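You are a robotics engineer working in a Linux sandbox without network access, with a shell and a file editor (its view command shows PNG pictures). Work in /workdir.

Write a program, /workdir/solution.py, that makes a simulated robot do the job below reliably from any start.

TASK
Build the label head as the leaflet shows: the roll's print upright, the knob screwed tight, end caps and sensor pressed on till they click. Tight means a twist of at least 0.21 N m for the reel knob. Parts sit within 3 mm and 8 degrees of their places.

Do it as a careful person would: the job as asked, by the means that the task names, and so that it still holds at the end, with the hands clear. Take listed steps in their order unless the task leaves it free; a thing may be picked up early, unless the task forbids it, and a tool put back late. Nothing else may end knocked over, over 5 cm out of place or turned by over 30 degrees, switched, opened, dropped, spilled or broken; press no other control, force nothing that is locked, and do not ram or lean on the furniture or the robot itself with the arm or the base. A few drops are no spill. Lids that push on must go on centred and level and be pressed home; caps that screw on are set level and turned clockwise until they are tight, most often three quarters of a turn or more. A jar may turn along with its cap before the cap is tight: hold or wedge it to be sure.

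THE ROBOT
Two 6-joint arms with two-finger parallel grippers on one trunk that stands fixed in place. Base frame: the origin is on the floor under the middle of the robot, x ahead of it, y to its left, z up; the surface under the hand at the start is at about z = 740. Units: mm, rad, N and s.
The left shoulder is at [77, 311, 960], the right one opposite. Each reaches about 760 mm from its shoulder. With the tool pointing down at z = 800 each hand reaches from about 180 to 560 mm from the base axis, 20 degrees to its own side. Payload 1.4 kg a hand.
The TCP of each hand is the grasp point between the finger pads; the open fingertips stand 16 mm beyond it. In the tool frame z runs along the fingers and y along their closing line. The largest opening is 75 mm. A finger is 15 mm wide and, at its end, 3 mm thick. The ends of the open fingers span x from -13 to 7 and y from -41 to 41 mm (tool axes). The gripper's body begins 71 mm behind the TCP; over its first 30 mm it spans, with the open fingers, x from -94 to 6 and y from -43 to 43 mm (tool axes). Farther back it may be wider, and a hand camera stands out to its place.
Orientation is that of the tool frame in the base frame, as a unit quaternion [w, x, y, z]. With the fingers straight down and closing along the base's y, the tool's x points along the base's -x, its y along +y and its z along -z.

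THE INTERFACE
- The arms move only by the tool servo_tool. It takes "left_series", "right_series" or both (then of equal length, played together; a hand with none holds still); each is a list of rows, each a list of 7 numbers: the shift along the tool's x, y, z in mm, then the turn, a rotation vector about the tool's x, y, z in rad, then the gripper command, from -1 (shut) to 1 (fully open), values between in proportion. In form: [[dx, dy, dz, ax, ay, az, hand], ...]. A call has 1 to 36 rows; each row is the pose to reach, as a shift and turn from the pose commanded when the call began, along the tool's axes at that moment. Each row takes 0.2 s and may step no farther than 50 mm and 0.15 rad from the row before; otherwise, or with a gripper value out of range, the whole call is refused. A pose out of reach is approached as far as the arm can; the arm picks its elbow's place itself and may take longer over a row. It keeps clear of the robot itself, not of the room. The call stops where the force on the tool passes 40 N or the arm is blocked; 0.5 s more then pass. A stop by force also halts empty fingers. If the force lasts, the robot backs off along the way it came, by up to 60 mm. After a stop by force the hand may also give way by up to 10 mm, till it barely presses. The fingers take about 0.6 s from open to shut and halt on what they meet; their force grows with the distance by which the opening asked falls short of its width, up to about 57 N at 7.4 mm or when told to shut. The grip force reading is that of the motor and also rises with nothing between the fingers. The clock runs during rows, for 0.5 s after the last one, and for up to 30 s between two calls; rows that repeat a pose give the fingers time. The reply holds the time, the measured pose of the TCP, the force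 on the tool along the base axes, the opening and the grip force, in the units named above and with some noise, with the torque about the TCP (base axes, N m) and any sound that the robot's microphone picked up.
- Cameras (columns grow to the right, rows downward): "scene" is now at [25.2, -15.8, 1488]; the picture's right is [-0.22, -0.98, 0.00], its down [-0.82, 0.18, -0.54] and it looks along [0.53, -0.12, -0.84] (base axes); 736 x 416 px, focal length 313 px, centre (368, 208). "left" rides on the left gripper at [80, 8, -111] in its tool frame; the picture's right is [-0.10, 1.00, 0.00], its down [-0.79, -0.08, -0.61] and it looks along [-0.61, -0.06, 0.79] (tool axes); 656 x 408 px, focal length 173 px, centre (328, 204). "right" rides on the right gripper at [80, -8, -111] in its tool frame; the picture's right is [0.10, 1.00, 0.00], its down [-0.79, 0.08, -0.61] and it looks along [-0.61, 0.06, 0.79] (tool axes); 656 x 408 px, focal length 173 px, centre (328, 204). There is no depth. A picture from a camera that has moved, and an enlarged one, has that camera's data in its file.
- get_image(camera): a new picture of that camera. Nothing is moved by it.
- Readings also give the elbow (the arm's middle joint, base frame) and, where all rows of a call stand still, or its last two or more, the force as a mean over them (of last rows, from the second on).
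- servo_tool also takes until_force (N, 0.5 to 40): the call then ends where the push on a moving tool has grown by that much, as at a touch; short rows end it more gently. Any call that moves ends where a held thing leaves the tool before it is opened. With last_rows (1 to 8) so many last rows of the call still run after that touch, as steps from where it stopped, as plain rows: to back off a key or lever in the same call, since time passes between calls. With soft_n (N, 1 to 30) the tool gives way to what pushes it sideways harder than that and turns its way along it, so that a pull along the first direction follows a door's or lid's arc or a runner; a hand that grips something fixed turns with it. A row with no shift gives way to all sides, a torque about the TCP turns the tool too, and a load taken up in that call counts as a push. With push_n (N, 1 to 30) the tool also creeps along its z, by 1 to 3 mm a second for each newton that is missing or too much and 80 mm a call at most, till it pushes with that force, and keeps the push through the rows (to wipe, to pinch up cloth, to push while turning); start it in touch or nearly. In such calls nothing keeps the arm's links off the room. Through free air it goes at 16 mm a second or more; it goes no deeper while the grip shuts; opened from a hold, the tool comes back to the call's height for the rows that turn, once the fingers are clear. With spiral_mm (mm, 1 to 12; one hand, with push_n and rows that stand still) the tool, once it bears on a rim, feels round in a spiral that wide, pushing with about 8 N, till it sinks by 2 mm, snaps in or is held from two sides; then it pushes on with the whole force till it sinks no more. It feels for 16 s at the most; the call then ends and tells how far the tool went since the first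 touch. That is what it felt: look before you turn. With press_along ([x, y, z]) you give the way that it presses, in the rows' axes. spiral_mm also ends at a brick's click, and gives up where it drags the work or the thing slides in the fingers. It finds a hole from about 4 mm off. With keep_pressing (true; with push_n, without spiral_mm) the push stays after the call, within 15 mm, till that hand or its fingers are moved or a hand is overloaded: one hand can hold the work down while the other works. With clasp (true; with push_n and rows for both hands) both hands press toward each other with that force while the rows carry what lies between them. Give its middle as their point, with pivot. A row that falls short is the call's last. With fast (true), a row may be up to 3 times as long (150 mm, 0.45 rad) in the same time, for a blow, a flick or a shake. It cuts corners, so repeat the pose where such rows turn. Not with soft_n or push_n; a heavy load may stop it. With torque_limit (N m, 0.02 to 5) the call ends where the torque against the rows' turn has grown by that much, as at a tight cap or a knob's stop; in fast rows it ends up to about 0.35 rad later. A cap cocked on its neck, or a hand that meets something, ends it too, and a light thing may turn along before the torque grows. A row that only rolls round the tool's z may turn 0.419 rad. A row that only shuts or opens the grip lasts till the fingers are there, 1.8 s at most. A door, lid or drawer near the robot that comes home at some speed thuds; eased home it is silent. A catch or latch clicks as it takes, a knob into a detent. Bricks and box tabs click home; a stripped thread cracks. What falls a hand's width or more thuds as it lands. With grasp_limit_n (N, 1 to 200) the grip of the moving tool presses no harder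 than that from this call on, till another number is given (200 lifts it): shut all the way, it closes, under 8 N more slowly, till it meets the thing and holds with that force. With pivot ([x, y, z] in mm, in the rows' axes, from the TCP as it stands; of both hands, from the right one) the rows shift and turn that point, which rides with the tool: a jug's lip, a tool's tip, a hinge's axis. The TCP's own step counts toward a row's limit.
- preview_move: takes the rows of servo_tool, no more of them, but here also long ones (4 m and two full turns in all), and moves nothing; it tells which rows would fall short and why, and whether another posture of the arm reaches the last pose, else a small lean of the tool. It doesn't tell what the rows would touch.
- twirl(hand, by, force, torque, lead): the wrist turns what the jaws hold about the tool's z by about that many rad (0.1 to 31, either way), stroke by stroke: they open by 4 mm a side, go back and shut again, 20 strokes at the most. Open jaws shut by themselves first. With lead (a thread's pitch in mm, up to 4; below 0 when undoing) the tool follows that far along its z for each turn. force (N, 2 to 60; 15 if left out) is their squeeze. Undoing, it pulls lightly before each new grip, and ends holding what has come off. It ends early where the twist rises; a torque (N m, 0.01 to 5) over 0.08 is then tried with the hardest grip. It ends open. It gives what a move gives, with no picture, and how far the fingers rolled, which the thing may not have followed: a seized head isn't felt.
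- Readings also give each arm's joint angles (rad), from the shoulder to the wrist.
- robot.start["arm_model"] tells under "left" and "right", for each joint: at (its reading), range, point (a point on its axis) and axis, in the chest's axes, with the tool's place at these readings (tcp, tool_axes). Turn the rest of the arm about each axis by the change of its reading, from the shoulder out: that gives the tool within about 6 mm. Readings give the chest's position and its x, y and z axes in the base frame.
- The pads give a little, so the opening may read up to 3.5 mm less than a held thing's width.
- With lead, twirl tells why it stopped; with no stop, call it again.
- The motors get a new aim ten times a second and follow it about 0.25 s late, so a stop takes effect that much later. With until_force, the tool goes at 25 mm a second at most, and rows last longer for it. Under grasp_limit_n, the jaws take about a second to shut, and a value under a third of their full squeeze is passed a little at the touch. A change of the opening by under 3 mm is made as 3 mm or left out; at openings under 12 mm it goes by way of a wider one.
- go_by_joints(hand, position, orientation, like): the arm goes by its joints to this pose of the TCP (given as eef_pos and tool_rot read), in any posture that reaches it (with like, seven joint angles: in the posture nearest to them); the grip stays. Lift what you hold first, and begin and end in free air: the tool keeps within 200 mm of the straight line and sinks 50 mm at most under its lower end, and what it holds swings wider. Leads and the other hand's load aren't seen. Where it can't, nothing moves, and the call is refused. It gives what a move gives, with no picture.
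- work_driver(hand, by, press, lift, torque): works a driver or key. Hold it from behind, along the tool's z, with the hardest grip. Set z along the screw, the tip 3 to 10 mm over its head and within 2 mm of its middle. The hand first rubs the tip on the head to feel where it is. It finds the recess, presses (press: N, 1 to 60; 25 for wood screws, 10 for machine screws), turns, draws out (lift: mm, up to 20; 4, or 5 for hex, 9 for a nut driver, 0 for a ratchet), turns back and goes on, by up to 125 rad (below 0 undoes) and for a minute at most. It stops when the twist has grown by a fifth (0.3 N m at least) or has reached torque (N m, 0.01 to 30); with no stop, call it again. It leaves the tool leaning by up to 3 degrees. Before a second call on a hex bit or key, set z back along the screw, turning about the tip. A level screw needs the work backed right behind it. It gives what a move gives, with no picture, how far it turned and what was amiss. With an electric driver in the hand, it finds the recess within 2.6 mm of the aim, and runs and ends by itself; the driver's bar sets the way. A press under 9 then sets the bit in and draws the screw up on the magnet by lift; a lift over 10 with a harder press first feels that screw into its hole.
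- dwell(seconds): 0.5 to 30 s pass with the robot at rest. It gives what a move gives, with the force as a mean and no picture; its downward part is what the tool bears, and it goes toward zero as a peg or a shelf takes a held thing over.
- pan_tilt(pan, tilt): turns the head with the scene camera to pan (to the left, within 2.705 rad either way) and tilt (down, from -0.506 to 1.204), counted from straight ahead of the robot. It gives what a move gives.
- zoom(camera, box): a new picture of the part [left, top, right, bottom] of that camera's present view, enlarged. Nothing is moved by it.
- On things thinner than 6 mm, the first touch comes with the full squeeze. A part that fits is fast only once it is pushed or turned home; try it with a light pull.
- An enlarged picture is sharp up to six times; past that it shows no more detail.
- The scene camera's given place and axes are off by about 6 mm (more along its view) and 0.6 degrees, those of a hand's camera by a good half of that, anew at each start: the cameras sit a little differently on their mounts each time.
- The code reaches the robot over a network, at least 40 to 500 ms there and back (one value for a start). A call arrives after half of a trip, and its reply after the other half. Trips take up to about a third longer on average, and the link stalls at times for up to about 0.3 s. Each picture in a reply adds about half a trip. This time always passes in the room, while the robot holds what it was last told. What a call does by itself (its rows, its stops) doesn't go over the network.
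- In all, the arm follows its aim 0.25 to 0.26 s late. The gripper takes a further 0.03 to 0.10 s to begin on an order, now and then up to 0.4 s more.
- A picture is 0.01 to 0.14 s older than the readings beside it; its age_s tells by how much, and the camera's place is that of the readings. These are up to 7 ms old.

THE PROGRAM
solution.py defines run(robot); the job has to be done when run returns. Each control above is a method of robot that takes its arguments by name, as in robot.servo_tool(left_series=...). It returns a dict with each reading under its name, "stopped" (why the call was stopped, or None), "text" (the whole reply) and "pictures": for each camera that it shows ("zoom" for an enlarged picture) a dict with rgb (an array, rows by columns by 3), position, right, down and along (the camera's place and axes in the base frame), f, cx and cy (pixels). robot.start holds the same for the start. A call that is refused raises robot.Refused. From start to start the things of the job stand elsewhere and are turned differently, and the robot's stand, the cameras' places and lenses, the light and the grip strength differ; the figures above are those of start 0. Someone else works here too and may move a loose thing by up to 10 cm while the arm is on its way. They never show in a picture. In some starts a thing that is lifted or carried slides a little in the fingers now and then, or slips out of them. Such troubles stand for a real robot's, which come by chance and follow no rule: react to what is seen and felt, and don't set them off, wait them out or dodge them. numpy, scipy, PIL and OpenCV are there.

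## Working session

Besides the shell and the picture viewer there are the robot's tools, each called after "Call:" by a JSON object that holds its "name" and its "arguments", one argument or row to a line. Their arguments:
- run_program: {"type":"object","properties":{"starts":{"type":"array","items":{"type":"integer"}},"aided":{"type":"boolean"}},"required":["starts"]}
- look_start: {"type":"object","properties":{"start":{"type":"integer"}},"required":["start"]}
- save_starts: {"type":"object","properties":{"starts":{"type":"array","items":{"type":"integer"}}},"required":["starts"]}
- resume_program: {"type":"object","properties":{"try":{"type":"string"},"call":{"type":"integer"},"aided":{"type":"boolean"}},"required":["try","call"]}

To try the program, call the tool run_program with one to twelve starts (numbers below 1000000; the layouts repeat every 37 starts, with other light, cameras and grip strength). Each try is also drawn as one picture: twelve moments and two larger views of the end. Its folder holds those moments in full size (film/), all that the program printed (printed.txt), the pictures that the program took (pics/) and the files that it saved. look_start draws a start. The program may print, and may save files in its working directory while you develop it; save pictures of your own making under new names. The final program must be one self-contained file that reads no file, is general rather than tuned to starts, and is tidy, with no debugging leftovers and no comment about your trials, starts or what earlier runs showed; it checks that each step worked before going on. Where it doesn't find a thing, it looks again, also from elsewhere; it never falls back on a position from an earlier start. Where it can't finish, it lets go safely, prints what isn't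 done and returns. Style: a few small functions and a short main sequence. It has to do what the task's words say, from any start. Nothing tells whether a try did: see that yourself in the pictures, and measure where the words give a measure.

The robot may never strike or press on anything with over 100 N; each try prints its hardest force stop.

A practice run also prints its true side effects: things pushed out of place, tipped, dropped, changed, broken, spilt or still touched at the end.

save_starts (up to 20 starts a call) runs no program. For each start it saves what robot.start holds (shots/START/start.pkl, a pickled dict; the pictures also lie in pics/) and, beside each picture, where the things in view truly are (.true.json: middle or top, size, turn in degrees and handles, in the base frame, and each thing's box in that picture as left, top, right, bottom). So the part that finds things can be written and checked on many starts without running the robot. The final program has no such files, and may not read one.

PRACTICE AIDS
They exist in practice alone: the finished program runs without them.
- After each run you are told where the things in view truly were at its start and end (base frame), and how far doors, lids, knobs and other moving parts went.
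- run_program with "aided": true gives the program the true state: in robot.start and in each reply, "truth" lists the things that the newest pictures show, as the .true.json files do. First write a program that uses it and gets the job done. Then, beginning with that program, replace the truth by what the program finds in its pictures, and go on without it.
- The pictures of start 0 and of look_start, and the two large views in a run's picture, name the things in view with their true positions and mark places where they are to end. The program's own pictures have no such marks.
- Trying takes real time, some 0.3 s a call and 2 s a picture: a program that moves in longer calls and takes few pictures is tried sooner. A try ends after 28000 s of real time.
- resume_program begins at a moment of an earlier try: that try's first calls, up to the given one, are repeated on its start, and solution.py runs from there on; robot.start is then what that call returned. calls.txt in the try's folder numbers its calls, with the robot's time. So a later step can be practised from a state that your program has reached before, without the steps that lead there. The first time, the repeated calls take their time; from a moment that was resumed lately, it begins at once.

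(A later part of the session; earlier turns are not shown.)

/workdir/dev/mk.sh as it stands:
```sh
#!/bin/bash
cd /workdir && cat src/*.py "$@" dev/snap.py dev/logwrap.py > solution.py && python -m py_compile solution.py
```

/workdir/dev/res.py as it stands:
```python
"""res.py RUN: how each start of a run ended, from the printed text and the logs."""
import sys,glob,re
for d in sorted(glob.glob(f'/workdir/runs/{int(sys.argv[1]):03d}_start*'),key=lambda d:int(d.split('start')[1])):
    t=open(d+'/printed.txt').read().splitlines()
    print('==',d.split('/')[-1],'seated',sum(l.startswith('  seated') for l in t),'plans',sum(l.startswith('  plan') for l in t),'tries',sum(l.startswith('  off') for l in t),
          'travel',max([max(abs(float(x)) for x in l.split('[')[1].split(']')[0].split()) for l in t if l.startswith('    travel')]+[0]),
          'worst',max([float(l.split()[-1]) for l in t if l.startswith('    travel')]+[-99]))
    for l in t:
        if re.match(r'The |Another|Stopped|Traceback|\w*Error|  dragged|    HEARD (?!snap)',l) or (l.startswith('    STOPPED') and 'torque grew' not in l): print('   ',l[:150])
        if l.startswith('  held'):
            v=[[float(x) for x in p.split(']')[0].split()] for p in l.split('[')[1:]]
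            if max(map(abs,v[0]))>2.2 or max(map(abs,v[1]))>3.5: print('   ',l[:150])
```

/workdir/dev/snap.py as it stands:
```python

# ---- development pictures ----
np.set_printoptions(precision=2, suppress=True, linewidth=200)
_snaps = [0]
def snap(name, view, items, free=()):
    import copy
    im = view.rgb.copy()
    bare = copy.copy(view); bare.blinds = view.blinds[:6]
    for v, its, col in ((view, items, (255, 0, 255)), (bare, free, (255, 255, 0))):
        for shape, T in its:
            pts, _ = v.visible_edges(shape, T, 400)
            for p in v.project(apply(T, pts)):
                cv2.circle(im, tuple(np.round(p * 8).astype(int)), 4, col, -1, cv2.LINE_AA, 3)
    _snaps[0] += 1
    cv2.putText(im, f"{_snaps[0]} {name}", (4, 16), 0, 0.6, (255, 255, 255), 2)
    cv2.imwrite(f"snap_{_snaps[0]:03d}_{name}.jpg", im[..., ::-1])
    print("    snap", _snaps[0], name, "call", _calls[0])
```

View /workdir/pics/rolls42.png

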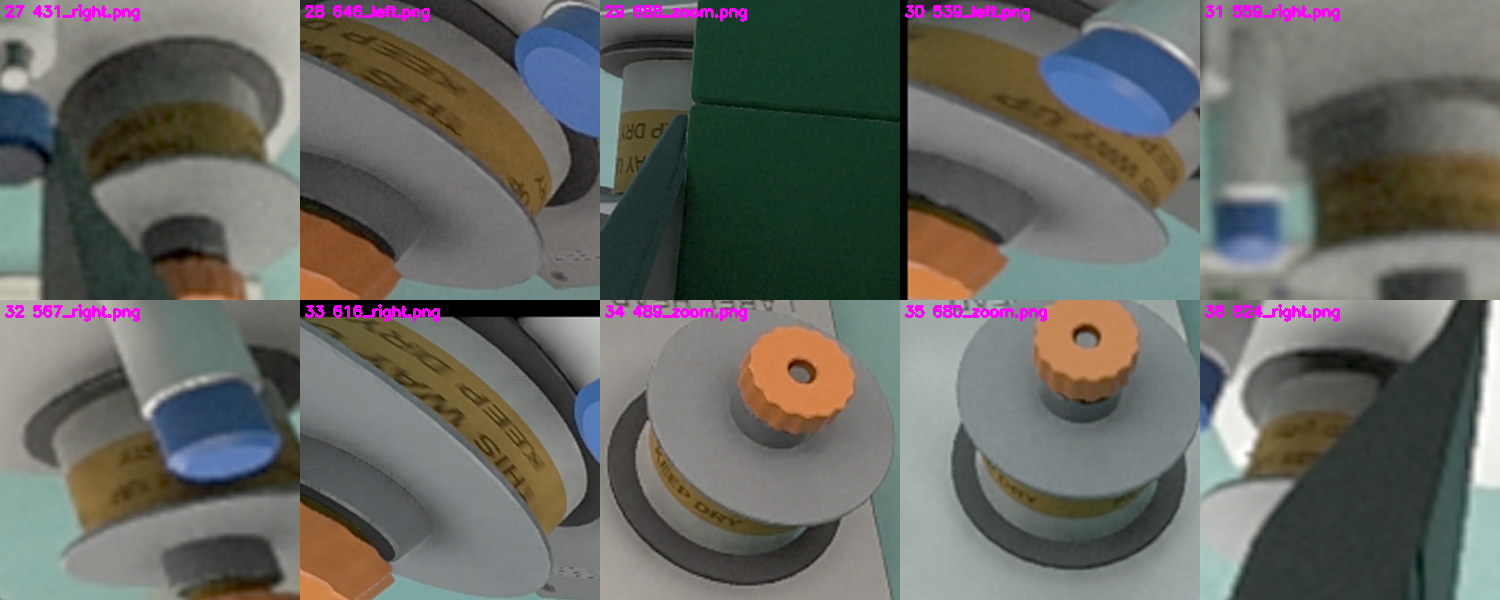

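View /workdir/pics/l1.png

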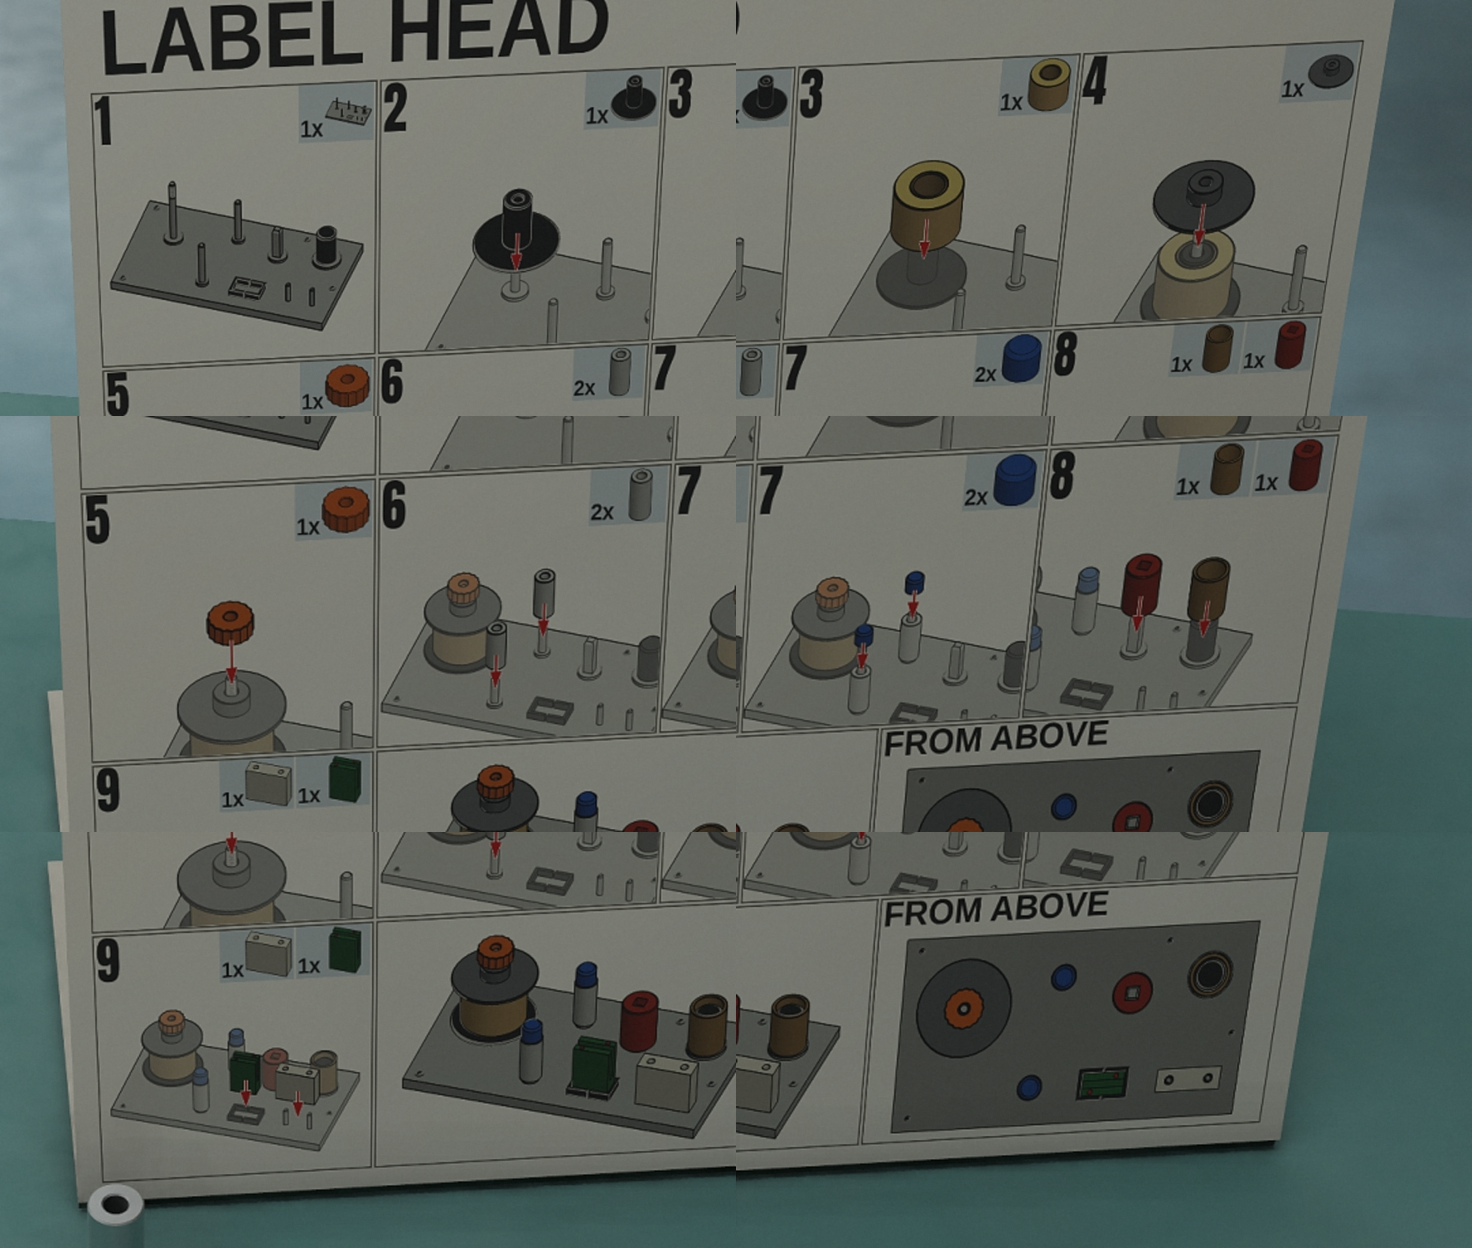

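Call:
{"name": "run_program", "arguments": {
  "starts": [5207,5208,5209,5210,5211,5212,5213,5214,5215,5216,5217,5218]
}}

```text
start 5207: the program ran to its end; ended at 931 s after 568 calls; force stops 0; side effects: none; picture: runs/043_start5207/film.png
truly, at the start (base frame, mm): label head plate middle [539.0, -26.0, 786.0], turned -81.0 degrees; reel hub middle [590.0, 305.0, 762.0], turned 146.0 degrees; narrow label roll middle [360.0, 143.0, 760.0], turned 19.0 degrees; reel disc middle [478.0, 353.0, 747.0], turned -80.0 degrees; guide roller middle [567.0, 221.0, 761.0], turned 55.0 degrees; guide roller middle [347.0, 245.0, 761.0], turned 66.0 degrees; drive roller middle [419.0, -311.0, 761.0], turned 9.0 degrees; card core middle [661.0, -286.0, 761.0], turned 165.0 degrees; peel block middle [358.0, -119.0, 761.0], turned -29.0 degrees; reel knob middle [364.0, 416.0, 748.0], turned -168.0 degrees; end cap middle [405.0, -228.0, 747.0], turned -41.0 degrees; end cap middle [522.0, -401.0, 747.0], turned -172.0 degrees; gap sensor middle [563.0, -268.0, 749.0], turned 67.0 degrees
truly, at the end (base frame, mm): label head plate middle [540.0, -27.0, 786.0], turned -82.0 degrees; reel hub middle [546.0, 66.0, 781.0], turned 159.0 degrees; narrow label roll middle [546.0, 66.0, 782.0], turned -9.0 degrees; reel disc middle [546.0, 65.0, 811.0], turned -163.0 degrees; guide roller middle [578.0, -8.0, 780.0], turned 88.0 degrees; guide roller middle [491.0, -4.0, 780.0], turned -47.0 degrees; drive roller middle [571.0, -67.0, 780.0], turned 98.0 degrees; card core middle [590.0, -126.0, 780.0], turned 144.0 degrees; peel block middle [509.0, -132.0, 777.0], turned 99.0 degrees; reel knob middle [547.0, 65.0, 827.0], turned 108.0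 degrees; end cap middle [491.0, -3.0, 808.0], turned -113.0 degrees; end cap middle [578.0, -9.0, 808.0], turned 152.0 degrees; gap sensor middle [499.0, -63.0, 780.0], turned 98.0 degrees

start 5208: the program ran to its end; ended at 1158 s after 663 calls; force stops 0; side effects: none; picture: runs/043_start5208/film.png
truly, at the start (base frame, mm): label head plate middle [520.0, 91.0, 786.0], turned 91.0 degrees; reel hub middle [336.0, -13.0, 762.0], turned -32.0 degrees; narrow label roll middle [442.0, 322.0, 760.0], turned -109.0 degrees; reel disc middle [672.0, 140.0, 747.0], turned 25.0 degrees; guide roller middle [531.0, 294.0, 761.0], turned 163.0 degrees; guide roller middle [585.0, 286.0, 761.0], turned -171.0 degrees; drive roller middle [442.0, -186.0, 761.0], turned -105.0 degrees; card core middle [418.0, -123.0, 761.0], turned -129.0 degrees; peel block middle [358.0, -269.0, 761.0], turned 107.0 degrees; reel knob middle [319.0, 207.0, 748.0], turned -141.0 degrees; end cap middle [628.0, -148.0, 747.0], turned 95.0 degrees; end cap middle [489.0, -237.0, 747.0], turned -72.0 degrees; gap sensor middle [579.0, -410.0, 749.0], turned 73.0 degrees
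truly, at the end (base frame, mm): label head plate middle [520.0, 91.0, 786.0], turned 91.0 degrees; reel hub middle [502.0, 1.0, 781.0], turned -107.0 degrees; narrow label roll middle [501.0, 1.0, 782.0], turned -98.0 degrees; reel disc middle [502.0, 0.0, 811.0], turned -59.0 degrees; guide roller middle [565.0, 62.0, 780.0], turned 25.0 degrees; guide roller middle [480.0, 78.0, 780.0], turned 69.0 degrees; drive roller middle [494.0, 135.0, 780.0], turned -178.0 degrees; card core middle [481.0, 196.0, 780.0], turned 174.0 degrees; peel block middle [563.0, 192.0, 777.0], turned 91.0 degrees; reel knob middle [502.0, 1.0, 827.0], turned 130.0 degrees; end cap middle [566.0, 62.0, 808.0], turned 133.0 degrees; end cap middle [480.0, 78.0, 808.0], turned -3.0 degrees; gap sensor middle [564.0, 122.0, 780.0], turned -88.0 degrees

start 5209: the program ran to its end; ended at 1310 s after 669 calls; force stops 0; side effects: none; picture: runs/043_start5209/film.png
truly, at the start (base frame, mm): label head plate middle [466.0, -98.0, 786.0], turned -174.0 degrees; reel hub middle [520.0, 75.0, 762.0], turned 109.0 degrees; narrow label roll middle [697.0, 196.0, 760.0], turned 13.0 degrees; reel disc middle [568.0, 267.0, 747.0], turned -88.0 degrees; guide roller middle [360.0, 29.0, 761.0], turned 136.0 degrees; guide roller middle [711.0, 60.0, 761.0], turned 133.0 degrees; drive roller middle [561.0, -315.0, 761.0], turned 17.0 degrees; card core middle [540.0, -424.0, 761.0], turned -105.0 degrees; peel block middle [642.0, -264.0, 761.0], turned -96.0 degrees; reel knob middle [417.0, 132.0, 748.0], turned 26.0 degrees; end cap middle [379.0, -231.0, 747.0], turned -179.0 degrees; end cap middle [627.0, -441.0, 747.0], turned 138.0 degrees; gap sensor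 middle [734.0, -333.0, 749.0], turned 5.0 degrees
truly, at the end (base frame, mm): label head plate middle [466.0, -98.0, 786.0], turned -174.0 degrees; reel hub middle [558.0, -107.0, 781.0], turned 43.0 degrees; narrow label roll middle [557.0, -108.0, 782.0], turned 172.0 degrees; reel disc middle [558.0, -108.0, 811.0], turned 72.0 degrees; guide roller middle [492.0, -50.0, 780.0], turned -79.0 degrees; guide roller middle [483.0, -136.0, 780.0], turned 144.0 degrees; drive roller middle [424.0, -127.0, 780.0], turned -83.0 degrees; card core middle [365.0, -145.0, 780.0], turned 116.0 degrees; peel block middle [362.0, -64.0, 777.0], turned 6.0 degrees; reel knob middle [558.0, -108.0, 827.0], turned -75.0 degrees; end cap middle [491.0, -50.0, 808.0], turned -68.0 degrees; end cap middle [483.0, -136.0, 808.0], turned 84.0 degrees; gap sensor middle [431.0, -56.0, 780.0], turned 5.0 degrees

start 5210: the program ran to its end; ended at 1091 s after 635 calls; force stops 0; side effects: none; picture: runs/043_start5210/film.png
truly, at the start (base frame, mm): label head plate middle [465.0, -75.0, 786.0], turned 86.0 degrees; reel hub middle [310.0, -122.0, 762.0], turned 88.0 degrees; narrow label roll middle [373.0, 185.0, 760.0], turned 5.0 degrees; reel disc middle [650.0, 267.0, 747.0], turned -24.0 degrees; guide roller middle [672.0, -156.0, 761.0], turned 86.0 degrees; guide roller middle [349.0, 109.0, 761.0], turned -6.0 degrees; drive roller middle [403.0, -287.0, 761.0], turned -21.0 degrees; card core middle [558.0, -322.0, 761.0], turned -96.0 degrees; peel block middle [341.0, -311.0, 761.0], turned 137.0 degrees; reel knob middle [461.0, 238.0, 748.0], turned 82.0 degrees; end cap middle [542.0, -267.0, 747.0], turned -162.0 degrees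; end cap middle [537.0, -386.0, 747.0], turned 35.0 degrees; gap sensor middle [452.0, -439.0, 749.0], turned 109.0 degrees
truly, at the end (base frame, mm): label head plate middle [465.0, -75.0, 786.0], turned 86.0 degrees; reel hub middle [439.0, -163.0, 781.0], turned -160.0 degrees; narrow label roll middle [439.0, -162.0, 782.0], turned 14.0 degrees; reel disc middle [439.0, -163.0, 811.0], turned -119.0 degrees; guide roller middle [508.0, -108.0, 780.0], turned 3.0 degrees; guide roller middle [425.0, -83.0, 780.0], turned 121.0 degrees; drive roller middle [444.0, -28.0, 780.0], turned 85.0 degrees; card core middle [438.0, 34.0, 780.0], turned -63.0 degrees; peel block middle [517.0, 21.0, 777.0], turned -94.0 degrees; reel knob middle [439.0, -163.0, 827.0], turned -123.0 degrees; end cap middle [508.0, -108.0, 808.0], turned 64.0 degrees; end cap middle [425.0, -84.0, 808.0], turned -158.0 degrees; gap sensor middle [512.0, -48.0, 780.0], turned 85.0 degrees
Another try (label roll): it is no longer where it was.
Another try (drive roller): it lies otherwise than it seemed.
Another try (drive roller): it lies otherwise than it seemed.
Another try (drive roller): it lies otherwise than it seemed.
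Another try (drive roller): it lies otherwise than it seemed.

start 5211: the program ran to its end; ended at 1172 s after 694 calls; force stops 0; side effects: none; picture: runs/043_start5211/film.png
truly, at the start (base frame, mm): label head plate middle [470.0, -75.0, 786.0], turned -171.0 degrees; reel hub middle [357.0, 142.0, 762.0], turned -74.0 degrees; narrow label roll middle [559.0, 193.0, 760.0], turned 93.0 degrees; reel disc middle [603.0, 365.0, 747.0], turned -109.0 degrees; guide roller middle [505.0, 339.0, 761.0], turned -73.0 degrees; guide roller middle [607.0, 96.0, 761.0], turned -4.0 degrees; drive roller middle [479.0, -295.0, 761.0], turned 32.0 degrees; card core middle [643.0, -220.0, 761.0], turned -108.0 degrees; peel block middle [411.0, -449.0, 761.0], turned -47.0 degrees; reel knob middle [462.0, 249.0, 748.0], turned -153.0 degrees; end cap middle [539.0, -382.0, 747.0], turned 117.0 degrees; gap sensor middle [369.0, -262.0, 749.0], turned 0.0 degrees
truly, at the end (base frame, mm): label head plate middle [508.0, -125.0, 786.0], turned -166.0 degrees; reel hub middle [600.0, -124.0, 781.0], turned 169.0 degrees; narrow label roll middle [601.0, -123.0, 782.0], turned -123.0 degrees; reel disc middle [600.0, -124.0, 811.0], turned -176.0 degrees; guide roller middle [526.0, -74.0, 780.0], turned 150.0 degrees; guide roller middle [529.0, -162.0, 780.0], turned -19.0 degrees; drive roller middle [470.0, -160.0, 780.0], turned 14.0 degrees; card core middle [413.0, -185.0, 780.0], turned -173.0 degrees; peel block middle [400.0, -105.0, 777.0], turned 13.0 degrees; reel knob middle [600.0, -124.0, 827.0], turned 162.0 degrees; end cap middle [527.0, -75.0, 808.0], turned -88.0 degrees; end cap middle [529.0, -162.0, 808.0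], turned -5.0 degrees; gap sensor middle [468.0, -89.0, 780.0], turned -167.0 degrees
Another try (left): the plate was not seen in one place throughout.

start 5212: the program ran to its end; ended at 1222 s after 603 calls; force stops 0; side effects: none; picture: runs/043_start5212/film.png
truly, at the start (base frame, mm): label head plate middle [460.0, -3.0, 786.0], turned -16.0 degrees; reel hub middle [401.0, 346.0, 762.0], turned -161.0 degrees; narrow label roll middle [365.0, 245.0, 760.0], turned 107.0 degrees; reel disc middle [486.0, 225.0, 747.0], turned -113.0 degrees; guide roller middle [508.0, 400.0, 761.0], turned 79.0 degrees; guide roller middle [519.0, -151.0, 761.0], turned 153.0 degrees; drive roller middle [426.0, -432.0, 761.0], turned -138.0 degrees; card core middle [483.0, -272.0, 761.0], turned -55.0 degrees; peel block middle [309.0, -446.0, 761.0], turned -177.0 degrees; reel knob middle [660.0, 299.0, 748.0], turned -13.0 degrees; end cap middle [403.0, -151.0, 747.0], turned 45.0 degrees; end cap middle [449.0, -323.0, 747.0], turned -71.0 degrees; gap sensor middle [520.0, -408.0, 749.0], turned -108.0 degrees
truly, at the end (base frame, mm): label head plate middle [539.0, 31.0, 786.0], turned -16.0 degrees; reel hub middle [458.0, 75.0, 781.0], turned -109.0 degrees; narrow label roll middle [459.0, 76.0, 782.0], turned 90.0 degrees; reel disc middle [458.0, 75.0, 811.0], turned 2.0 degrees; guide roller middle [498.0, -4.0, 780.0], turned -85.0 degrees; guide roller middle [538.0, 73.0, 780.0], turned -48.0 degrees; drive roller middle [589.0, 43.0, 780.0], turned -17.0 degrees; card core middle [651.0, 38.0, 780.0], turned 134.0 degrees; peel block middle [623.0, -39.0, 777.0], turned -16.0 degrees; reel knob middle [458.0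, 75.0, 827.0], turned -84.0 degrees; end cap middle [498.0, -4.0, 808.0], turned -24.0 degrees; end cap middle [538.0, 73.0, 808.0], turned -99.0 degrees; gap sensor middle [556.0, -20.0, 780.0], turned -16.0 degrees
Another try (left): the plate was not seen in one place throughout.

start 5213: the program ran to its end; ended at 929 s after 564 calls; force stops 0; side effects: none; picture: runs/043_start5213/film.png
truly, at the start (base frame, mm): label head plate middle [531.0, -189.0, 786.0], turned 84.0 degrees; reel hub middle [417.0, 239.0, 762.0], turned -149.0 degrees; narrow label roll middle [626.0, 58.0, 760.0], turned -156.0 degrees; reel disc middle [352.0, -219.0, 747.0], turned -120.0 degrees; guide roller middle [394.0, -30.0, 761.0], turned 103.0 degrees; guide roller middle [653.0, -290.0, 761.0], turned -166.0 degrees; drive roller middle [440.0, -491.0, 761.0], turned -137.0 degrees; card core middle [378.0, -360.0, 761.0], turned -84.0 degrees; peel block middle [557.0, -433.0, 761.0], turned -82.0 degrees; reel knob middle [650.0, 149.0, 748.0], turned -57.0 degrees; end cap middle [360.0, -432.0, 747.0], turned -72.0 degrees; end cap middle [547.0, -571.0, 747.0], turned -174.0 degrees; gap sensor middle [679.0, -355.0, 749.0], turned -86.0 degrees
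truly, at the end (base frame, mm): label head plate middle [530.0, -189.0, 786.0], turned 84.0 degrees; reel hub middle [502.0, -276.0, 781.0], turned 45.0 degrees; narrow label roll middle [502.0, -277.0, 782.0], turned 101.0 degrees; reel disc middle [502.0, -277.0, 811.0], turned -32.0 degrees; guide roller middle [489.0, -196.0, 780.0], turned 106.0 degrees; guide roller middle [572.0, -223.0, 780.0], turned 95.0 degrees; drive roller middle [511.0, -141.0, 780.0], turned -96.0 degrees; card core middle [506.0, -79.0, 780.0], turned 161.0 degrees; peel block middle [586.0, -93.0, 777.0], turned -95.0 degrees; reel knob middle [501.0, -276.0, 827.0], turned 4.0 degrees; end cap middle [572.0, -223.0, 808.0], turned -5.0 degrees; end cap middle [489.0, -197.0, 808.0], turned -37.0 degrees; gap sensor middle [578.0, -164.0, 780.0], turned -96.0 degrees

start 5214: the program ran to its end; ended at 837 s after 484 calls; force stops 0; side effects: none; picture: runs/043_start5214/film.png
truly, at the start (base frame, mm): label head plate middle [408.0, -217.0, 786.0], turned 88.0 degrees; reel hub middle [251.0, 206.0, 762.0], turned -42.0 degrees; narrow label roll middle [461.0, 286.0, 760.0], turned 110.0 degrees; reel disc middle [508.0, 98.0, 747.0], turned -114.0 degrees; guide roller middle [525.0, -149.0, 761.0], turned -44.0 degrees; guide roller middle [377.0, 2.0, 761.0], turned 105.0 degrees; drive roller middle [279.0, -106.0, 761.0], turned -153.0 degrees; card core middle [301.0, -401.0, 761.0], turned -142.0 degrees; peel block middle [494.0, -28.0, 761.0], turned 149.0 degrees; reel knob middle [303.0, -21.0, 748.0], turned 8.0 degrees; end cap middle [576.0, -241.0, 747.0], turned -122.0 degrees; end cap middle [304.0, -614.0, 747.0], turned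 -60.0 degrees; gap sensor middle [353.0, -525.0, 749.0], turned -42.0 degrees
truly, at the end (base frame, mm): label head plate middle [408.0, -218.0, 786.0], turned 88.0 degrees; reel hub middle [384.0, -307.0, 781.0], turned 145.0 degrees; narrow label roll middle [384.0, -306.0, 782.0], turned -37.0 degrees; reel disc middle [385.0, -307.0, 811.0], turned 111.0 degrees; guide roller middle [452.0, -249.0, 780.0], turned 111.0 degrees; guide roller middle [368.0, -228.0, 780.0], turned 92.0 degrees; drive roller middle [385.0, -172.0, 780.0], turned -3.0 degrees; card core middle [377.0, -110.0, 780.0], turned -51.0 degrees; peel block middle [457.0, -119.0, 777.0], turned 87.0 degrees; reel knob middle [385.0, -307.0, 827.0], turned -17.0 degrees; end cap middle [452.0, -249.0, 808.0], turned 70.0 degrees; end cap middle [368.0, -228.0, 808.0], turned 87.0 degrees; gap sensor middle [454.0, -189.0, 780.0], turned -93.0 degrees

start 5215: the program ran to its end; ended at 1055 s after 637 calls; force stops 0; side effects: none; picture: runs/043_start5215/film.png
truly, at the start (base frame, mm): label head plate middle [470.0, 26.0, 786.0], turned 99.0 degrees; reel hub middle [313.0, 83.0, 762.0], turned 179.0 degrees; narrow label roll middle [431.0, 306.0, 760.0], turned 174.0 degrees; reel disc middle [681.0, 274.0, 747.0], turned -170.0 degrees; guide roller middle [616.0, 411.0, 761.0], turned -51.0 degrees; guide roller middle [586.0, 228.0, 761.0], turned 156.0 degrees; drive roller middle [506.0, -356.0, 761.0], turned 175.0 degrees; card core middle [339.0, -310.0, 761.0], turned -101.0 degrees; peel block middle [392.0, -250.0, 761.0], turned 105.0 degrees; reel knob middle [621.0, 117.0, 748.0], turned 169.0 degrees; end cap middle [555.0,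 -185.0, 747.0], turned -54.0 degrees; end cap middle [486.0, -226.0, 747.0], turned 10.0 degrees; gap sensor middle [318.0, -382.0, 749.0], turned -119.0 degrees
truly, at the end (base frame, mm): label head plate middle [469.0, 26.0, 786.0], turned 99.0 degrees; reel hub middle [463.0, -66.0, 781.0], turned -41.0 degrees; narrow label roll middle [463.0, -66.0, 782.0], turned -147.0 degrees; reel disc middle [463.0, -66.0, 811.0], turned 75.0 degrees; guide roller middle [517.0, 3.0, 780.0], turned -167.0 degrees; guide roller middle [431.0, 8.0, 780.0], turned 79.0 degrees; drive roller middle [437.0, 66.0, 780.0], turned -81.0 degrees; card core middle [417.0, 124.0, 780.0], turned -126.0 degrees; peel block middle [498.0, 132.0, 777.0], turned -80.0 degrees; reel knob middle [463.0, -66.0, 827.0], turned 72.0 degrees; end cap middle [518.0, 3.0, 808.0], turned -32.0 degrees; end cap middle [431.0, 8.0, 808.0], turned 174.0 degrees; gap sensor middle [508.0, 62.0, 780.0], turned 99.0 degrees
Another try (gap sensor): it slipped out of the fingers.

start 5216: the program ran to its end; ended at 937 s after 569 calls; force stops 0; side effects: none; picture: runs/043_start5216/film.png
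truly, at the start (base frame, mm): label head plate middle [495.0, -93.0, 786.0], turned -85.0 degrees; reel hub middle [583.0, 166.0, 762.0], turned 177.0 degrees; narrow label roll middle [401.0, 153.0, 760.0], turned 54.0 degrees; reel disc middle [515.0, 314.0, 747.0], turned -1.0 degrees; guide roller middle [504.0, 208.0, 761.0], turned -120.0 degrees; guide roller middle [667.0, 10.0, 761.0], turned -170.0 degrees; drive roller middle [632.0, -275.0, 761.0], turned 0.0 degrees; card core middle [319.0, -31.0, 761.0], turned -6.0 degrees; peel block middle [343.0, -362.0, 761.0], turned -24.0 degrees; reel knob middle [682.0, 183.0, 748.0], turned -40.0 degrees; end cap middle [515.0, -270.0, 747.0], turned -141.0 degrees; end cap middle [597.0, -351.0, 747.0], turned -4.0 degrees; gap sensor middle [545.0, -484.0, 749.0], turned -125.0 degrees
truly, at the end (base frame, mm): label head plate middle [495.0, -93.0, 786.0], turned -85.0 degrees; reel hub middle [508.0, -1.0, 781.0], turned -177.0 degrees; narrow label roll middle [508.0, -2.0, 782.0], turned 8.0 degrees; reel disc middle [507.0, -1.0, 811.0], turned 23.0 degrees; guide roller middle [448.0, -67.0, 780.0], turned 123.0 degrees; guide roller middle [534.0, -78.0, 780.0], turned 172.0 degrees; drive roller middle [524.0, -136.0, 780.0], turned 95.0 degrees; card core middle [541.0, -196.0, 780.0], turned 102.0 degrees; peel block middle [459.0, -196.0, 777.0], turned 96.0 degrees; reel knob middle [508.0, -2.0, 827.0], turned -128.0 degrees; end cap middle [534.0, -78.0, 808.0], turned 120.0 degrees; end cap middle [448.0, -67.0, 808.0], turned -44.0 degrees; gap sensor middle [453.0, -127.0, 780.0], turned 94.0 degrees

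start 5217: the program ran to its end; ended at 1089 s after 572 calls; force stops 1, the hardest at 40 N; side effects: none; picture: runs/043_start5217/film.png
truly, at the start (base frame, mm): label head plate middle [509.0, -111.0, 786.0], turned -89.0 degrees; reel hub middle [367.0, 202.0, 762.0], turned -20.0 degrees; narrow label roll middle [510.0, 292.0, 760.0], turned 60.0 degrees; reel disc middle [496.0, 153.0, 747.0], turned -140.0 degrees; guide roller middle [583.0, 234.0, 761.0], turned 54.0 degrees; guide roller middle [724.0, 263.0, 761.0], turned 53.0 degrees; drive roller middle [356.0, 33.0, 761.0], turned -13.0 degrees; card core middle [657.0, -253.0, 761.0], turned -80.0 degrees; peel block middle [378.0, -218.0, 761.0], turned 116.0 degrees; reel knob middle [301.0, 353.0, 748.0], turned 13.0 degrees; end cap middle [595.0, 179.0, 747.0], turned -128.0 degrees; end cap middle [634.0, -348.0, 747.0], turned 135.0 degrees; gap sensor middle [299.0, -360.0, 749.0], turned -36.0 degrees
truly, at the end (base frame, mm): label head plate middle [509.0, -112.0, 786.0], turned -89.0 degrees; reel hub middle [528.0, -21.0, 781.0], turned 3.0 degrees; narrow label roll middle [528.0, -22.0, 782.0], turned 66.0 degrees; reel disc middle [528.0, -21.0, 811.0], turned 115.0 degrees; guide roller middle [464.0, -82.0, 780.0], turned 67.0 degrees; guide roller middle [549.0, -99.0, 780.0], turned 24.0 degrees; drive roller middle [535.0, -156.0, 780.0], turned 90.0 degrees; card core middle [546.0, -217.0, 780.0], turned -128.0 degrees; peel block middle [466.0, -212.0, 777.0], turned -89.0 degrees; reel knob middle [528.0, -21.0, 827.0], turned 178.0 degrees; end cap middle [464.0, -82.0, 808.0], turned -179.0 degrees; end cap middle [549.0, -99.0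, 808.0], turned 81.0 degrees; gap sensor middle [465.0, -142.0, 780.0], turned 90.0 degrees

start 5218: the program ran to its end; ended at 1320 s after 641 calls; force stops 0; side effects: none; picture: runs/043_start5218/film.png
truly, at the start (base frame, mm): label head plate middle [571.0, 58.0, 786.0], turned -78.0 degrees; reel hub middle [646.0, 406.0, 762.0], turned 5.0 degrees; narrow label roll middle [441.0, 288.0, 760.0], turned -156.0 degrees; reel disc middle [383.0, 1.0, 747.0], turned 155.0 degrees; guide roller middle [712.0, 90.0, 761.0], turned -103.0 degrees; guide roller middle [378.0, 90.0, 761.0], turned 125.0 degrees; drive roller middle [438.0, -261.0, 761.0], turned -50.0 degrees; card core middle [638.0, -345.0, 761.0], turned 161.0 degrees; peel block middle [588.0, -264.0, 761.0], turned 86.0 degrees; reel knob middle [430.0, 133.0, 748.0], turned 139.0 degrees; end cap middle [562.0, -429.0, 747.0], turned -60.0 degrees; gap sensor middle [480.0, -374.0, 749.0], turned 155.0 degrees
truly, at the end (base frame, mm): label head plate middle [571.0, 57.0, 786.0], turned -78.0 degrees; reel hub middle [572.0, 150.0, 781.0], turned -63.0 degrees; narrow label roll middle [572.0, 149.0, 782.0], turned 108.0 degrees; reel disc middle [573.0, 150.0, 811.0], turned 71.0 degrees; guide roller middle [522.0, 77.0, 780.0], turned 132.0 degrees; guide roller middle [609.0, 78.0, 780.0], turned 37.0 degrees; drive roller middle [605.0, 19.0, 780.0], turned 12.0 degrees; card core middle [628.0, -39.0, 780.0], turned 173.0 degrees; peel block middle [548.0, -50.0, 777.0], turned 102.0 degrees; reel knob middle [573.0, 150.0, 827.0], turned 37.0 degrees; end cap middle [521.0, 78.0, 808.0], turned 40.0 degrees; end cap middle [608.0, 77.0,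 808.0], turned 117.0 degrees; gap sensor middle [534.0, 19.0, 780.0], turned 102.0 degrees
Another try (drive roller): it lies otherwise than it seemed.
Another try (drive roller): it lies otherwise than it seemed.
```

```bash
cd /workdir && cp solution.py dev/final_042.py && awk '{print $4,$5,$6,$7,$8}' runs/043_start5217/calls.txt | sort | uniq -c | sort -rn | head; dev/mk.sh && wc -l solution.py
```

```text
    410 servo_tool    
    100 zoom    
     57 get_image    
      5 pan_tilt    
1808 solution.py
```

Call:
{"name": "run_program", "arguments": {
  "starts": [5210,5217,5218]
}}

```text
start 5210: the program ran to its end; ended at 990 s after 599 calls; force stops 0; side effects: none; picture: runs/044_start5210/film.png
truly, at the start (base frame, mm): label head plate middle [465.0, -75.0, 786.0], turned 86.0 degrees; reel hub middle [310.0, -122.0, 762.0], turned 88.0 degrees; narrow label roll middle [373.0, 185.0, 760.0], turned 5.0 degrees; reel disc middle [650.0, 267.0, 747.0], turned -24.0 degrees; guide roller middle [672.0, -156.0, 761.0], turned 86.0 degrees; guide roller middle [349.0, 109.0, 761.0], turned -6.0 degrees; drive roller middle [403.0, -287.0, 761.0], turned -21.0 degrees; card core middle [558.0, -322.0, 761.0], turned -96.0 degrees; peel block middle [341.0, -311.0, 761.0], turned 137.0 degrees; reel knob middle [461.0, 238.0, 748.0], turned 82.0 degrees; end cap middle [542.0, -267.0, 747.0], turned -162.0 degrees; end cap middle [537.0, -386.0, 747.0], turned 35.0 degrees; gap sensor middle [452.0, -439.0, 749.0], turned 109.0 degrees
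truly, at the end (base frame, mm): label head plate middle [465.0, -75.0, 786.0], turned 86.0 degrees; reel hub middle [439.0, -163.0, 781.0], turned 176.0 degrees; narrow label roll middle [439.0, -163.0, 782.0], turned 40.0 degrees; reel disc middle [439.0, -162.0, 811.0], turned -65.0 degrees; guide roller middle [508.0, -108.0, 780.0], turned 1.0 degrees; guide roller middle [425.0, -84.0, 780.0], turned 121.0 degrees; drive roller middle [444.0, -28.0, 780.0], turned -4.0 degrees; card core middle [437.0, 34.0, 780.0], turned -63.0 degrees; peel block middle [517.0, 22.0, 777.0], turned -94.0 degrees; reel knob middle [439.0, -163.0, 827.0], turned 135.0 degrees; end cap middle [508.0, -108.0, 808.0], turned 59.0 degrees; end cap middle [425.0, -84.0, 808.0], turned -139.0 degrees; gap sensor middle [512.0, -48.0, 780.0], turned 85.0 degrees
....................................................................................................................................................................................................................................................................................................................................................................................................................................................................................................................................................................................................................................................................................................................................................................................................................................................................................................................................................................................................................................................................................................................................................................................................................................................................................................................................................................................................................................................................................................................................................................................................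...............................................................................................................................................................................................................................................................................................................................................................................................................................................................................................................................................................................................................................................................................................................................................................................................................................................................................................................................................................................................

start 5217: the program ran to its end; ended at 1109 s after 588 calls; force stops 1, the hardest at 40 N; side effects: none; picture: runs/044_start5217/film.png
truly, at the start (base frame, mm): label head plate middle [509.0, -111.0, 786.0], turned -89.0 degrees; reel hub middle [367.0, 202.0, 762.0], turned -20.0 degrees; narrow label roll middle [510.0, 292.0, 760.0], turned 60.0 degrees; reel disc middle [496.0, 153.0, 747.0], turned -140.0 degrees; guide roller middle [583.0, 234.0, 761.0], turned 54.0 degrees; guide roller middle [724.0, 263.0, 761.0], turned 53.0 degrees; drive roller middle [356.0, 33.0, 761.0], turned -13.0 degrees; card core middle [657.0, -253.0, 761.0], turned -80.0 degrees; peel block middle [378.0, -218.0, 761.0], turned 116.0 degrees; reel knob middle [301.0, 353.0, 748.0], turned 13.0 degrees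; end cap middle [595.0, 179.0, 747.0], turned -128.0 degrees; end cap middle [634.0, -348.0, 747.0], turned 135.0 degrees; gap sensor middle [299.0, -360.0, 749.0], turned -36.0 degrees
truly, at the end (base frame, mm): label head plate middle [509.0, -111.0, 786.0], turned -89.0 degrees; reel hub middle [528.0, -22.0, 781.0], turned 9.0 degrees; narrow label roll middle [528.0, -22.0, 782.0], turned 65.0 degrees; reel disc middle [528.0, -22.0, 811.0], turned 115.0 degrees; guide roller middle [464.0, -81.0, 780.0], turned 62.0 degrees; guide roller middle [549.0, -99.0, 780.0], turned 21.0 degrees; drive roller middle [535.0, -156.0, 780.0], turned 1.0 degrees; card core middle [547.0, -217.0, 780.0], turned -124.0 degrees; peel block middle [465.0, -213.0, 777.0], turned -89.0 degrees; reel knob middle [528.0, -21.0, 827.0], turned 168.0 degrees; end cap middle [464.0, -82.0, 808.0], turned -180.0 degrees; end cap middle [549.0, -99.0, 808.0], turned 82.0 degrees; gap sensor middle [465.0, -142.0, 780.0], turned 90.0 degrees
.........................................................................................................................................................................................................................................................................................................................................................................................................................................................................................................................................................................................................................................................................................................................................................................................................................................................................................................................................................................................................................................................................................................................................................................................................................................................................................................................................................................................................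..........................................................................................................................................................................................................................................................................................................................................................................................................................................................................................................................................................................................................................................................................................................................................................................................................................................................................................................................................................................................................................................................................................................................................................................................

start 5218: the program ran to its end; ended at 1269 s after 635 calls; force stops 0; side effects: none; picture: runs/044_start5218/film.png
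truly, at the start (base frame, mm): label head plate middle [571.0, 58.0, 786.0], turned -78.0 degrees; reel hub middle [646.0, 406.0, 762.0], turned 5.0 degrees; narrow label roll middle [441.0, 288.0, 760.0], turned -156.0 degrees; reel disc middle [383.0, 1.0, 747.0], turned 155.0 degrees; guide roller middle [712.0, 90.0, 761.0], turned -103.0 degrees; guide roller middle [378.0, 90.0, 761.0], turned 125.0 degrees; drive roller middle [438.0, -261.0, 761.0], turned -50.0 degrees; card core middle [638.0, -345.0, 761.0], turned 161.0 degrees; peel block middle [588.0, -264.0, 761.0], turned 86.0 degrees; reel knob middle [430.0, 133.0, 748.0], turned 139.0 degrees; end cap middle [562.0, -429.0, 747.0], turned -60.0 degrees; gap sensor middle [480.0, -374.0, 749.0], turned 155.0 degrees
truly, at the end (base frame, mm): label head plate middle [571.0, 57.0, 786.0], turned -78.0 degrees; reel hub middle [572.0, 149.0, 781.0], turned -57.0 degrees; narrow label roll middle [573.0, 149.0, 782.0], turned 108.0 degrees; reel disc middle [573.0, 149.0, 811.0], turned 71.0 degrees; guide roller middle [522.0, 78.0, 780.0], turned 131.0 degrees; guide roller middle [608.0, 78.0, 780.0], turned 37.0 degrees; drive roller middle [605.0, 18.0, 780.0], turned 11.0 degrees; card core middle [628.0, -38.0, 780.0], turned -160.0 degrees; peel block middle [548.0, -49.0, 777.0], turned 102.0 degrees; reel knob middle [573.0, 150.0, 827.0], turned 41.0 degrees; end cap middle [521.0, 78.0, 808.0], turned 29.0 degrees; end cap middle [608.0, 77.0, 808.0], turned 118.0 degrees; gap sensor middle [533.0, 19.0, 780.0], turned 101.0 degrees
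................................................................................................................................................................................................................................................................................................................................................................................................................................................................................................................................................................................................................................................................................................................................................................................................................................................................................................................................................................................................................................................................................................................................................................................................................................................................................................................................................................................................................................................................................................................................................................................................................................................................................................................................................................................................................................................................................................................................................................................................................................................................................................................................................................................................................................................................................................................................................................................................................................................................................................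...................................................................................................
```

```bash
cd /workdir && cp dev/final_042.py solution.py; python dev/res.py 44 | uniq -c; for s in 5210 5218; do echo == $s; grep -n "plan drive\|turn drive\|loose drive\|Another\|seek drive" runs/044_start$s/printed.txt | cut -c1-130 | awk '/turn drive/{printf "%s/%s ",$(NF-1),$NF; next} {print}'; done; echo; grep -n -B16 -A4 "STOPPED.*force" runs/044_start5217/printed.txt | cut -c1-170
```

```text
      1 == 044_start5210 seated 12 plans 19 tries 14 travel 7.8 worst -1.0
      1     Another try (reel disc): it is no longer where it was.
      2     Another try (drive roller): it lies otherwise than it seemed.
      1 == 044_start5217 seated 12 plans 14 tries 13 travel 8.0 worst -1.7
      1       held label roll [-2.4   2.48  2.76] [-0.16 -0.33  0.09] 2.6 0.82 0.82
      1       held label roll [-1.61 -0.11  2.38] [-0.01  0.08  0.01] 0.0 0.82 0.8
      1       held reel knob [ 2.09  2.22 -0.8 ] [-0.38  0.12  0.31] 2.5 0.97 0.97
      1       held back guide roller [ 0.63  2.41 -0.54] [ 0.28 -0.28 -0.37] 2.4 0.72 0.72
      1       held front guide roller [ 0.65  2.32 -0.55] [-0.01 -1.23  0.01] 2.3 0.78 0.78
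      1         STOPPED stopped in row 4 (right hand): the force on the tool passed its limit at 40 N (the readings are from after the stop); the commanded pose i
      1       held gap sensor [ 1.67  0.25 -3.34] [ 0.27 -4.06 -0.15] 0.9 0.75 0.76
      1 == 044_start5218 seated 12 plans 16 tries 16 travel 6.2 worst -0.1
      1       held back guide roller [ 0.29  2.27 -1.45] [ 0.43 -0.93 -0.29] 2.2 0.83 0.83
      1       held front guide roller [ 0.44  2.12 -1.69] [ 0.56 -3.52 -0.81] 1.9 0.83 0.83
      1       held gap sensor [ 2.11 -0.12 -2.3 ] [ 0.19  0.28 -0.21] 0.6 0.82 0.8
== 5210
12:  seek drive roller [ 391. -284.  760.] 0.95 [ 389. -283.  740.] 1.0
154:Another try (reel disc): it is no longer where it was.
462:  plan drive roller right tilt 6 6 h 18 cost 1.0 0.0 from [ 389. -283.  740.] to [429. -24. 759.]
0.89/0.89 0.89/0.89 0.89/0.88 0.89/0.88 0.89/0.88 469:  loose drive roller [ 0.1 -2.  -2.9] 0.7 0.89
0.91/0.93 0.93/0.92 0.93/0.9 0.93/0.87 0.93/0.91 477:  loose drive roller [0.3 0.4 0. ] 0.1 0.93
479:Another try (drive roller): it lies otherwise than it seemed.
482:  plan drive roller right tilt 6 6 h 18 cost 1.1 0.0 from [ 389. -285.  737.] to [429. -24. 759.]
0.86/0.91 0.91/0.88 0.91/0.88 0.91/0.86 0.91/0.87 489:  loose drive roller [-1.  -0.1  0.3] 0.2 0.91
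491:Another try (drive roller): it lies otherwise than it seemed.
494:  plan drive roller right tilt 5 6 h 18 cost 1.0 0.0 from [ 388. -285.  738.] to [429. -24. 759.]
0.9/0.89 0.9/0.89 0.9/0.88 0.9/0.89 0.9/0.91 501:  loose drive roller [-1.1  4.  -0.7] 0.6 0.9
0.91/0.91 0.91/0.91 0.91/0.9 0.91/0.9 0.91/0.89 509:  loose drive roller [-0.3 -0.3  0.6] 0.1 0.91
== 5218
11:  seek drive roller [ 430. -252.  760.] 0.99 [ 428. -250.  741.] 1.0
493:  plan drive roller right tilt 42 42 h 18 cost 21.6 0.0 from [ 428. -250.  741.] to [595.  31. 759.]
0.87/0.81 0.87/0.78 0.87/0.86 0.87/0.81 0.87/0.79 500:  loose drive roller [-0. -3. -1.] 0.6 0.87
0.87/0.85 0.87/0.84 0.87/0.85 0.87/0.85 0.87/0.86 508:  loose drive roller [ 0.2  0.7 -0.3] 0.2 0.87

530-  off (0, 0) [-1.38 -0.84 -0.76] [-0.44 -0.02  0.39] 1.24
531-    settle [ 0.4   1.57 -1.08] [ 0.02 -0.23 -0.17] [0.5 0.8 0.1]
532-    settle [-0.02 -0.12 -0.38] [-0.06 -0.32  0.15] [ 1.3 -0.1 -0.7]
533-  bear 19.5 3.0 [-0.72 -1.12 15.55] [-0.3   0.23 -0.15] [ 0.7  0.1 -0.6] False
534-  miss right [0.75 1.24 0.  ] [0.11 0.26 0.  ]
535-  bear -1.0 0 [0.25 0.32 3.38] [ 0.18 -0.09 -0.15] [-0.1 -0.4 -0.5] False
536-  bear 0.4 3.0 [-0.11 -0.29  0.48] [0.18 0.24 0.01] [-1.  -0.1  0.8] False
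537-  plate [ 0.09 -0.03  0.13] [-0.07  0.15  0.  ] 0.9
538-    snap 104 wide call 530
539-  seated peel block [ 0.61 -0.24  0.89] [0.03 0.11 0.1 ] 0.99
540-    snap 105 seated call 530
541-  plan gap sensor right tilt -39 51 h 22 cost 18.7 16.1 from [ 329. -354.  749.] to [ 448. -356.  740.]
542-    travel [ 0.3 -0.5  1.4] 263 426 825 -2.0
543-  turn gap sensor 0.96 0.5
544-  loose gap sensor [-5.5  0.2 -2. ] 0.1 0.96
545-    snap 106 loose call 533
546:    STOPPED stopped in row 4 (right hand): the force on the tool passed its limit at 40 N (the readings are from after the stop); the commanded pose is now the measur
547-    settle [-0.31  1.09  4.4 ] [ 0.1   0.22 -0.1 ] [-0.5 -0.5 -0.1]
548-    settle [0.18 0.58 3.72] [-0.16  0.06 -0.3 ] [-1.4  0.5  7. ]
549-    settle [0.28 0.28 3.61] [-0.11  0.2  -0.28] [-3.7  1.5 11.6]
550-  loose gap sensor [ 0.4  0.5 -0.3] 0.1 0.97
```

```bash
cd /workdir && for f in runs/0{34,35,36,39,41,44}_start*/printed.txt; do awk -v f=$f '/^  plan /{on=0; for(i=1;i<NF;i++) if($i=="tilt" && $(i+1)<-25){on=1; printf "\n%s %s %s: ", substr(f,6,14), $3, $(i+1)}} on&&/STOPPED/{printf "STOP "} on&&/^    settle/{gsub(/[][]/," "); printf "z%s/F%s ", $4, $NF} /^  grip/{on=0}' $f; done; echo; sed -n 462,510p runs/044_start5210/printed.txt | grep snap
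```

```text
034_start37/pr sensor -39: z3.18/F6.4 z3.09/F10.9 z2.99/F13.2 
034_start38/pr sensor -36: z2.42/F1.8 z2.24/F1.3 z2.14/F2.3 
035_start48/pr sensor -39: z3.32/F3.1 z3.12/F3.3 z2.92/F5.9 
035_start54/pr sensor -39: z3.8/F0.4 z3.61/F2.2 z3.42/F3.9 
035_start75/pr sensor -39: z2.21/F1.3 
036_start20/pr sensor -36: z1.67/F2.2 
036_start20/pr sensor -39: z2.51/F1. z2.69/F1.6 z2.58/F2.9 
036_start24/pr sensor -39: z2.84/F2.6 z2.74/F1.7 z2.65/F2.9 
036_start25/pr sensor -39: z2.05/F0.7 
036_start26/pr sensor -33: z1.37/F1.9 z1.28/F1.3 z1.1/F0.7 
039_start79/pr sensor -39: z3.78/F3.1 z3.59/F3.3 z3.16/F4.5 
039_start79/pr sensor -30: z2.77/F0.1 z0.03/F1.5 
039_start79/pr sensor -39: z2.23/F0.2 z2.13/F2.5 z2.01/F1.7 
039_start82/pr end -36: 
039_start88/pr sensor -39: z2.25/F-0.1 
039_start90/pr sensor -39: z0.42/F0.4 
039_start94/pr sensor -39: z1.12/F1.4 z0.67/F2.8 z0.8/F1.1 
039_start99/pr sensor -39: z2.53/F1.8 z2.51/F1.8 z2.45/F2.3 
041_start111/p sensor -39: z3.73/F6.4 z3.53/F9. z3.54/F13. 
041_start112/p sensor -39: z3.09/F2.5 z3.03/F1.3 z3.04/F2.6 
041_start122/p sensor -39: z3.5/F4.2 z4.03/F7.7 z3.93/F8.6 
041_start128/p sensor -39: z2.15/F2.4 
041_start129/p sensor -38: z1.14/F1.1 
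041_start130/p sensor -41: 
041_start130/p sensor -34: z3.08/F2.5 z2.89/F1.4 z2.79/F3.4 
044_start5210/ sensor -39: z3.49/F2.2 z3.39/F2.4 z2.68/F2.1 
044_start5217/ sensor -39: STOP z4.4/F-0.1 z3.72/F7. z3.61/F11.6 
044_start5218/ sensor -39: z3.23/F2.5 z3.13/F2.3 z2.95/F2.1 
    snap 92 loose call 431
    snap 93 loose call 434
    snap 94 loose call 442
    snap 95 loose call 450
    snap 96 loose call 453
```

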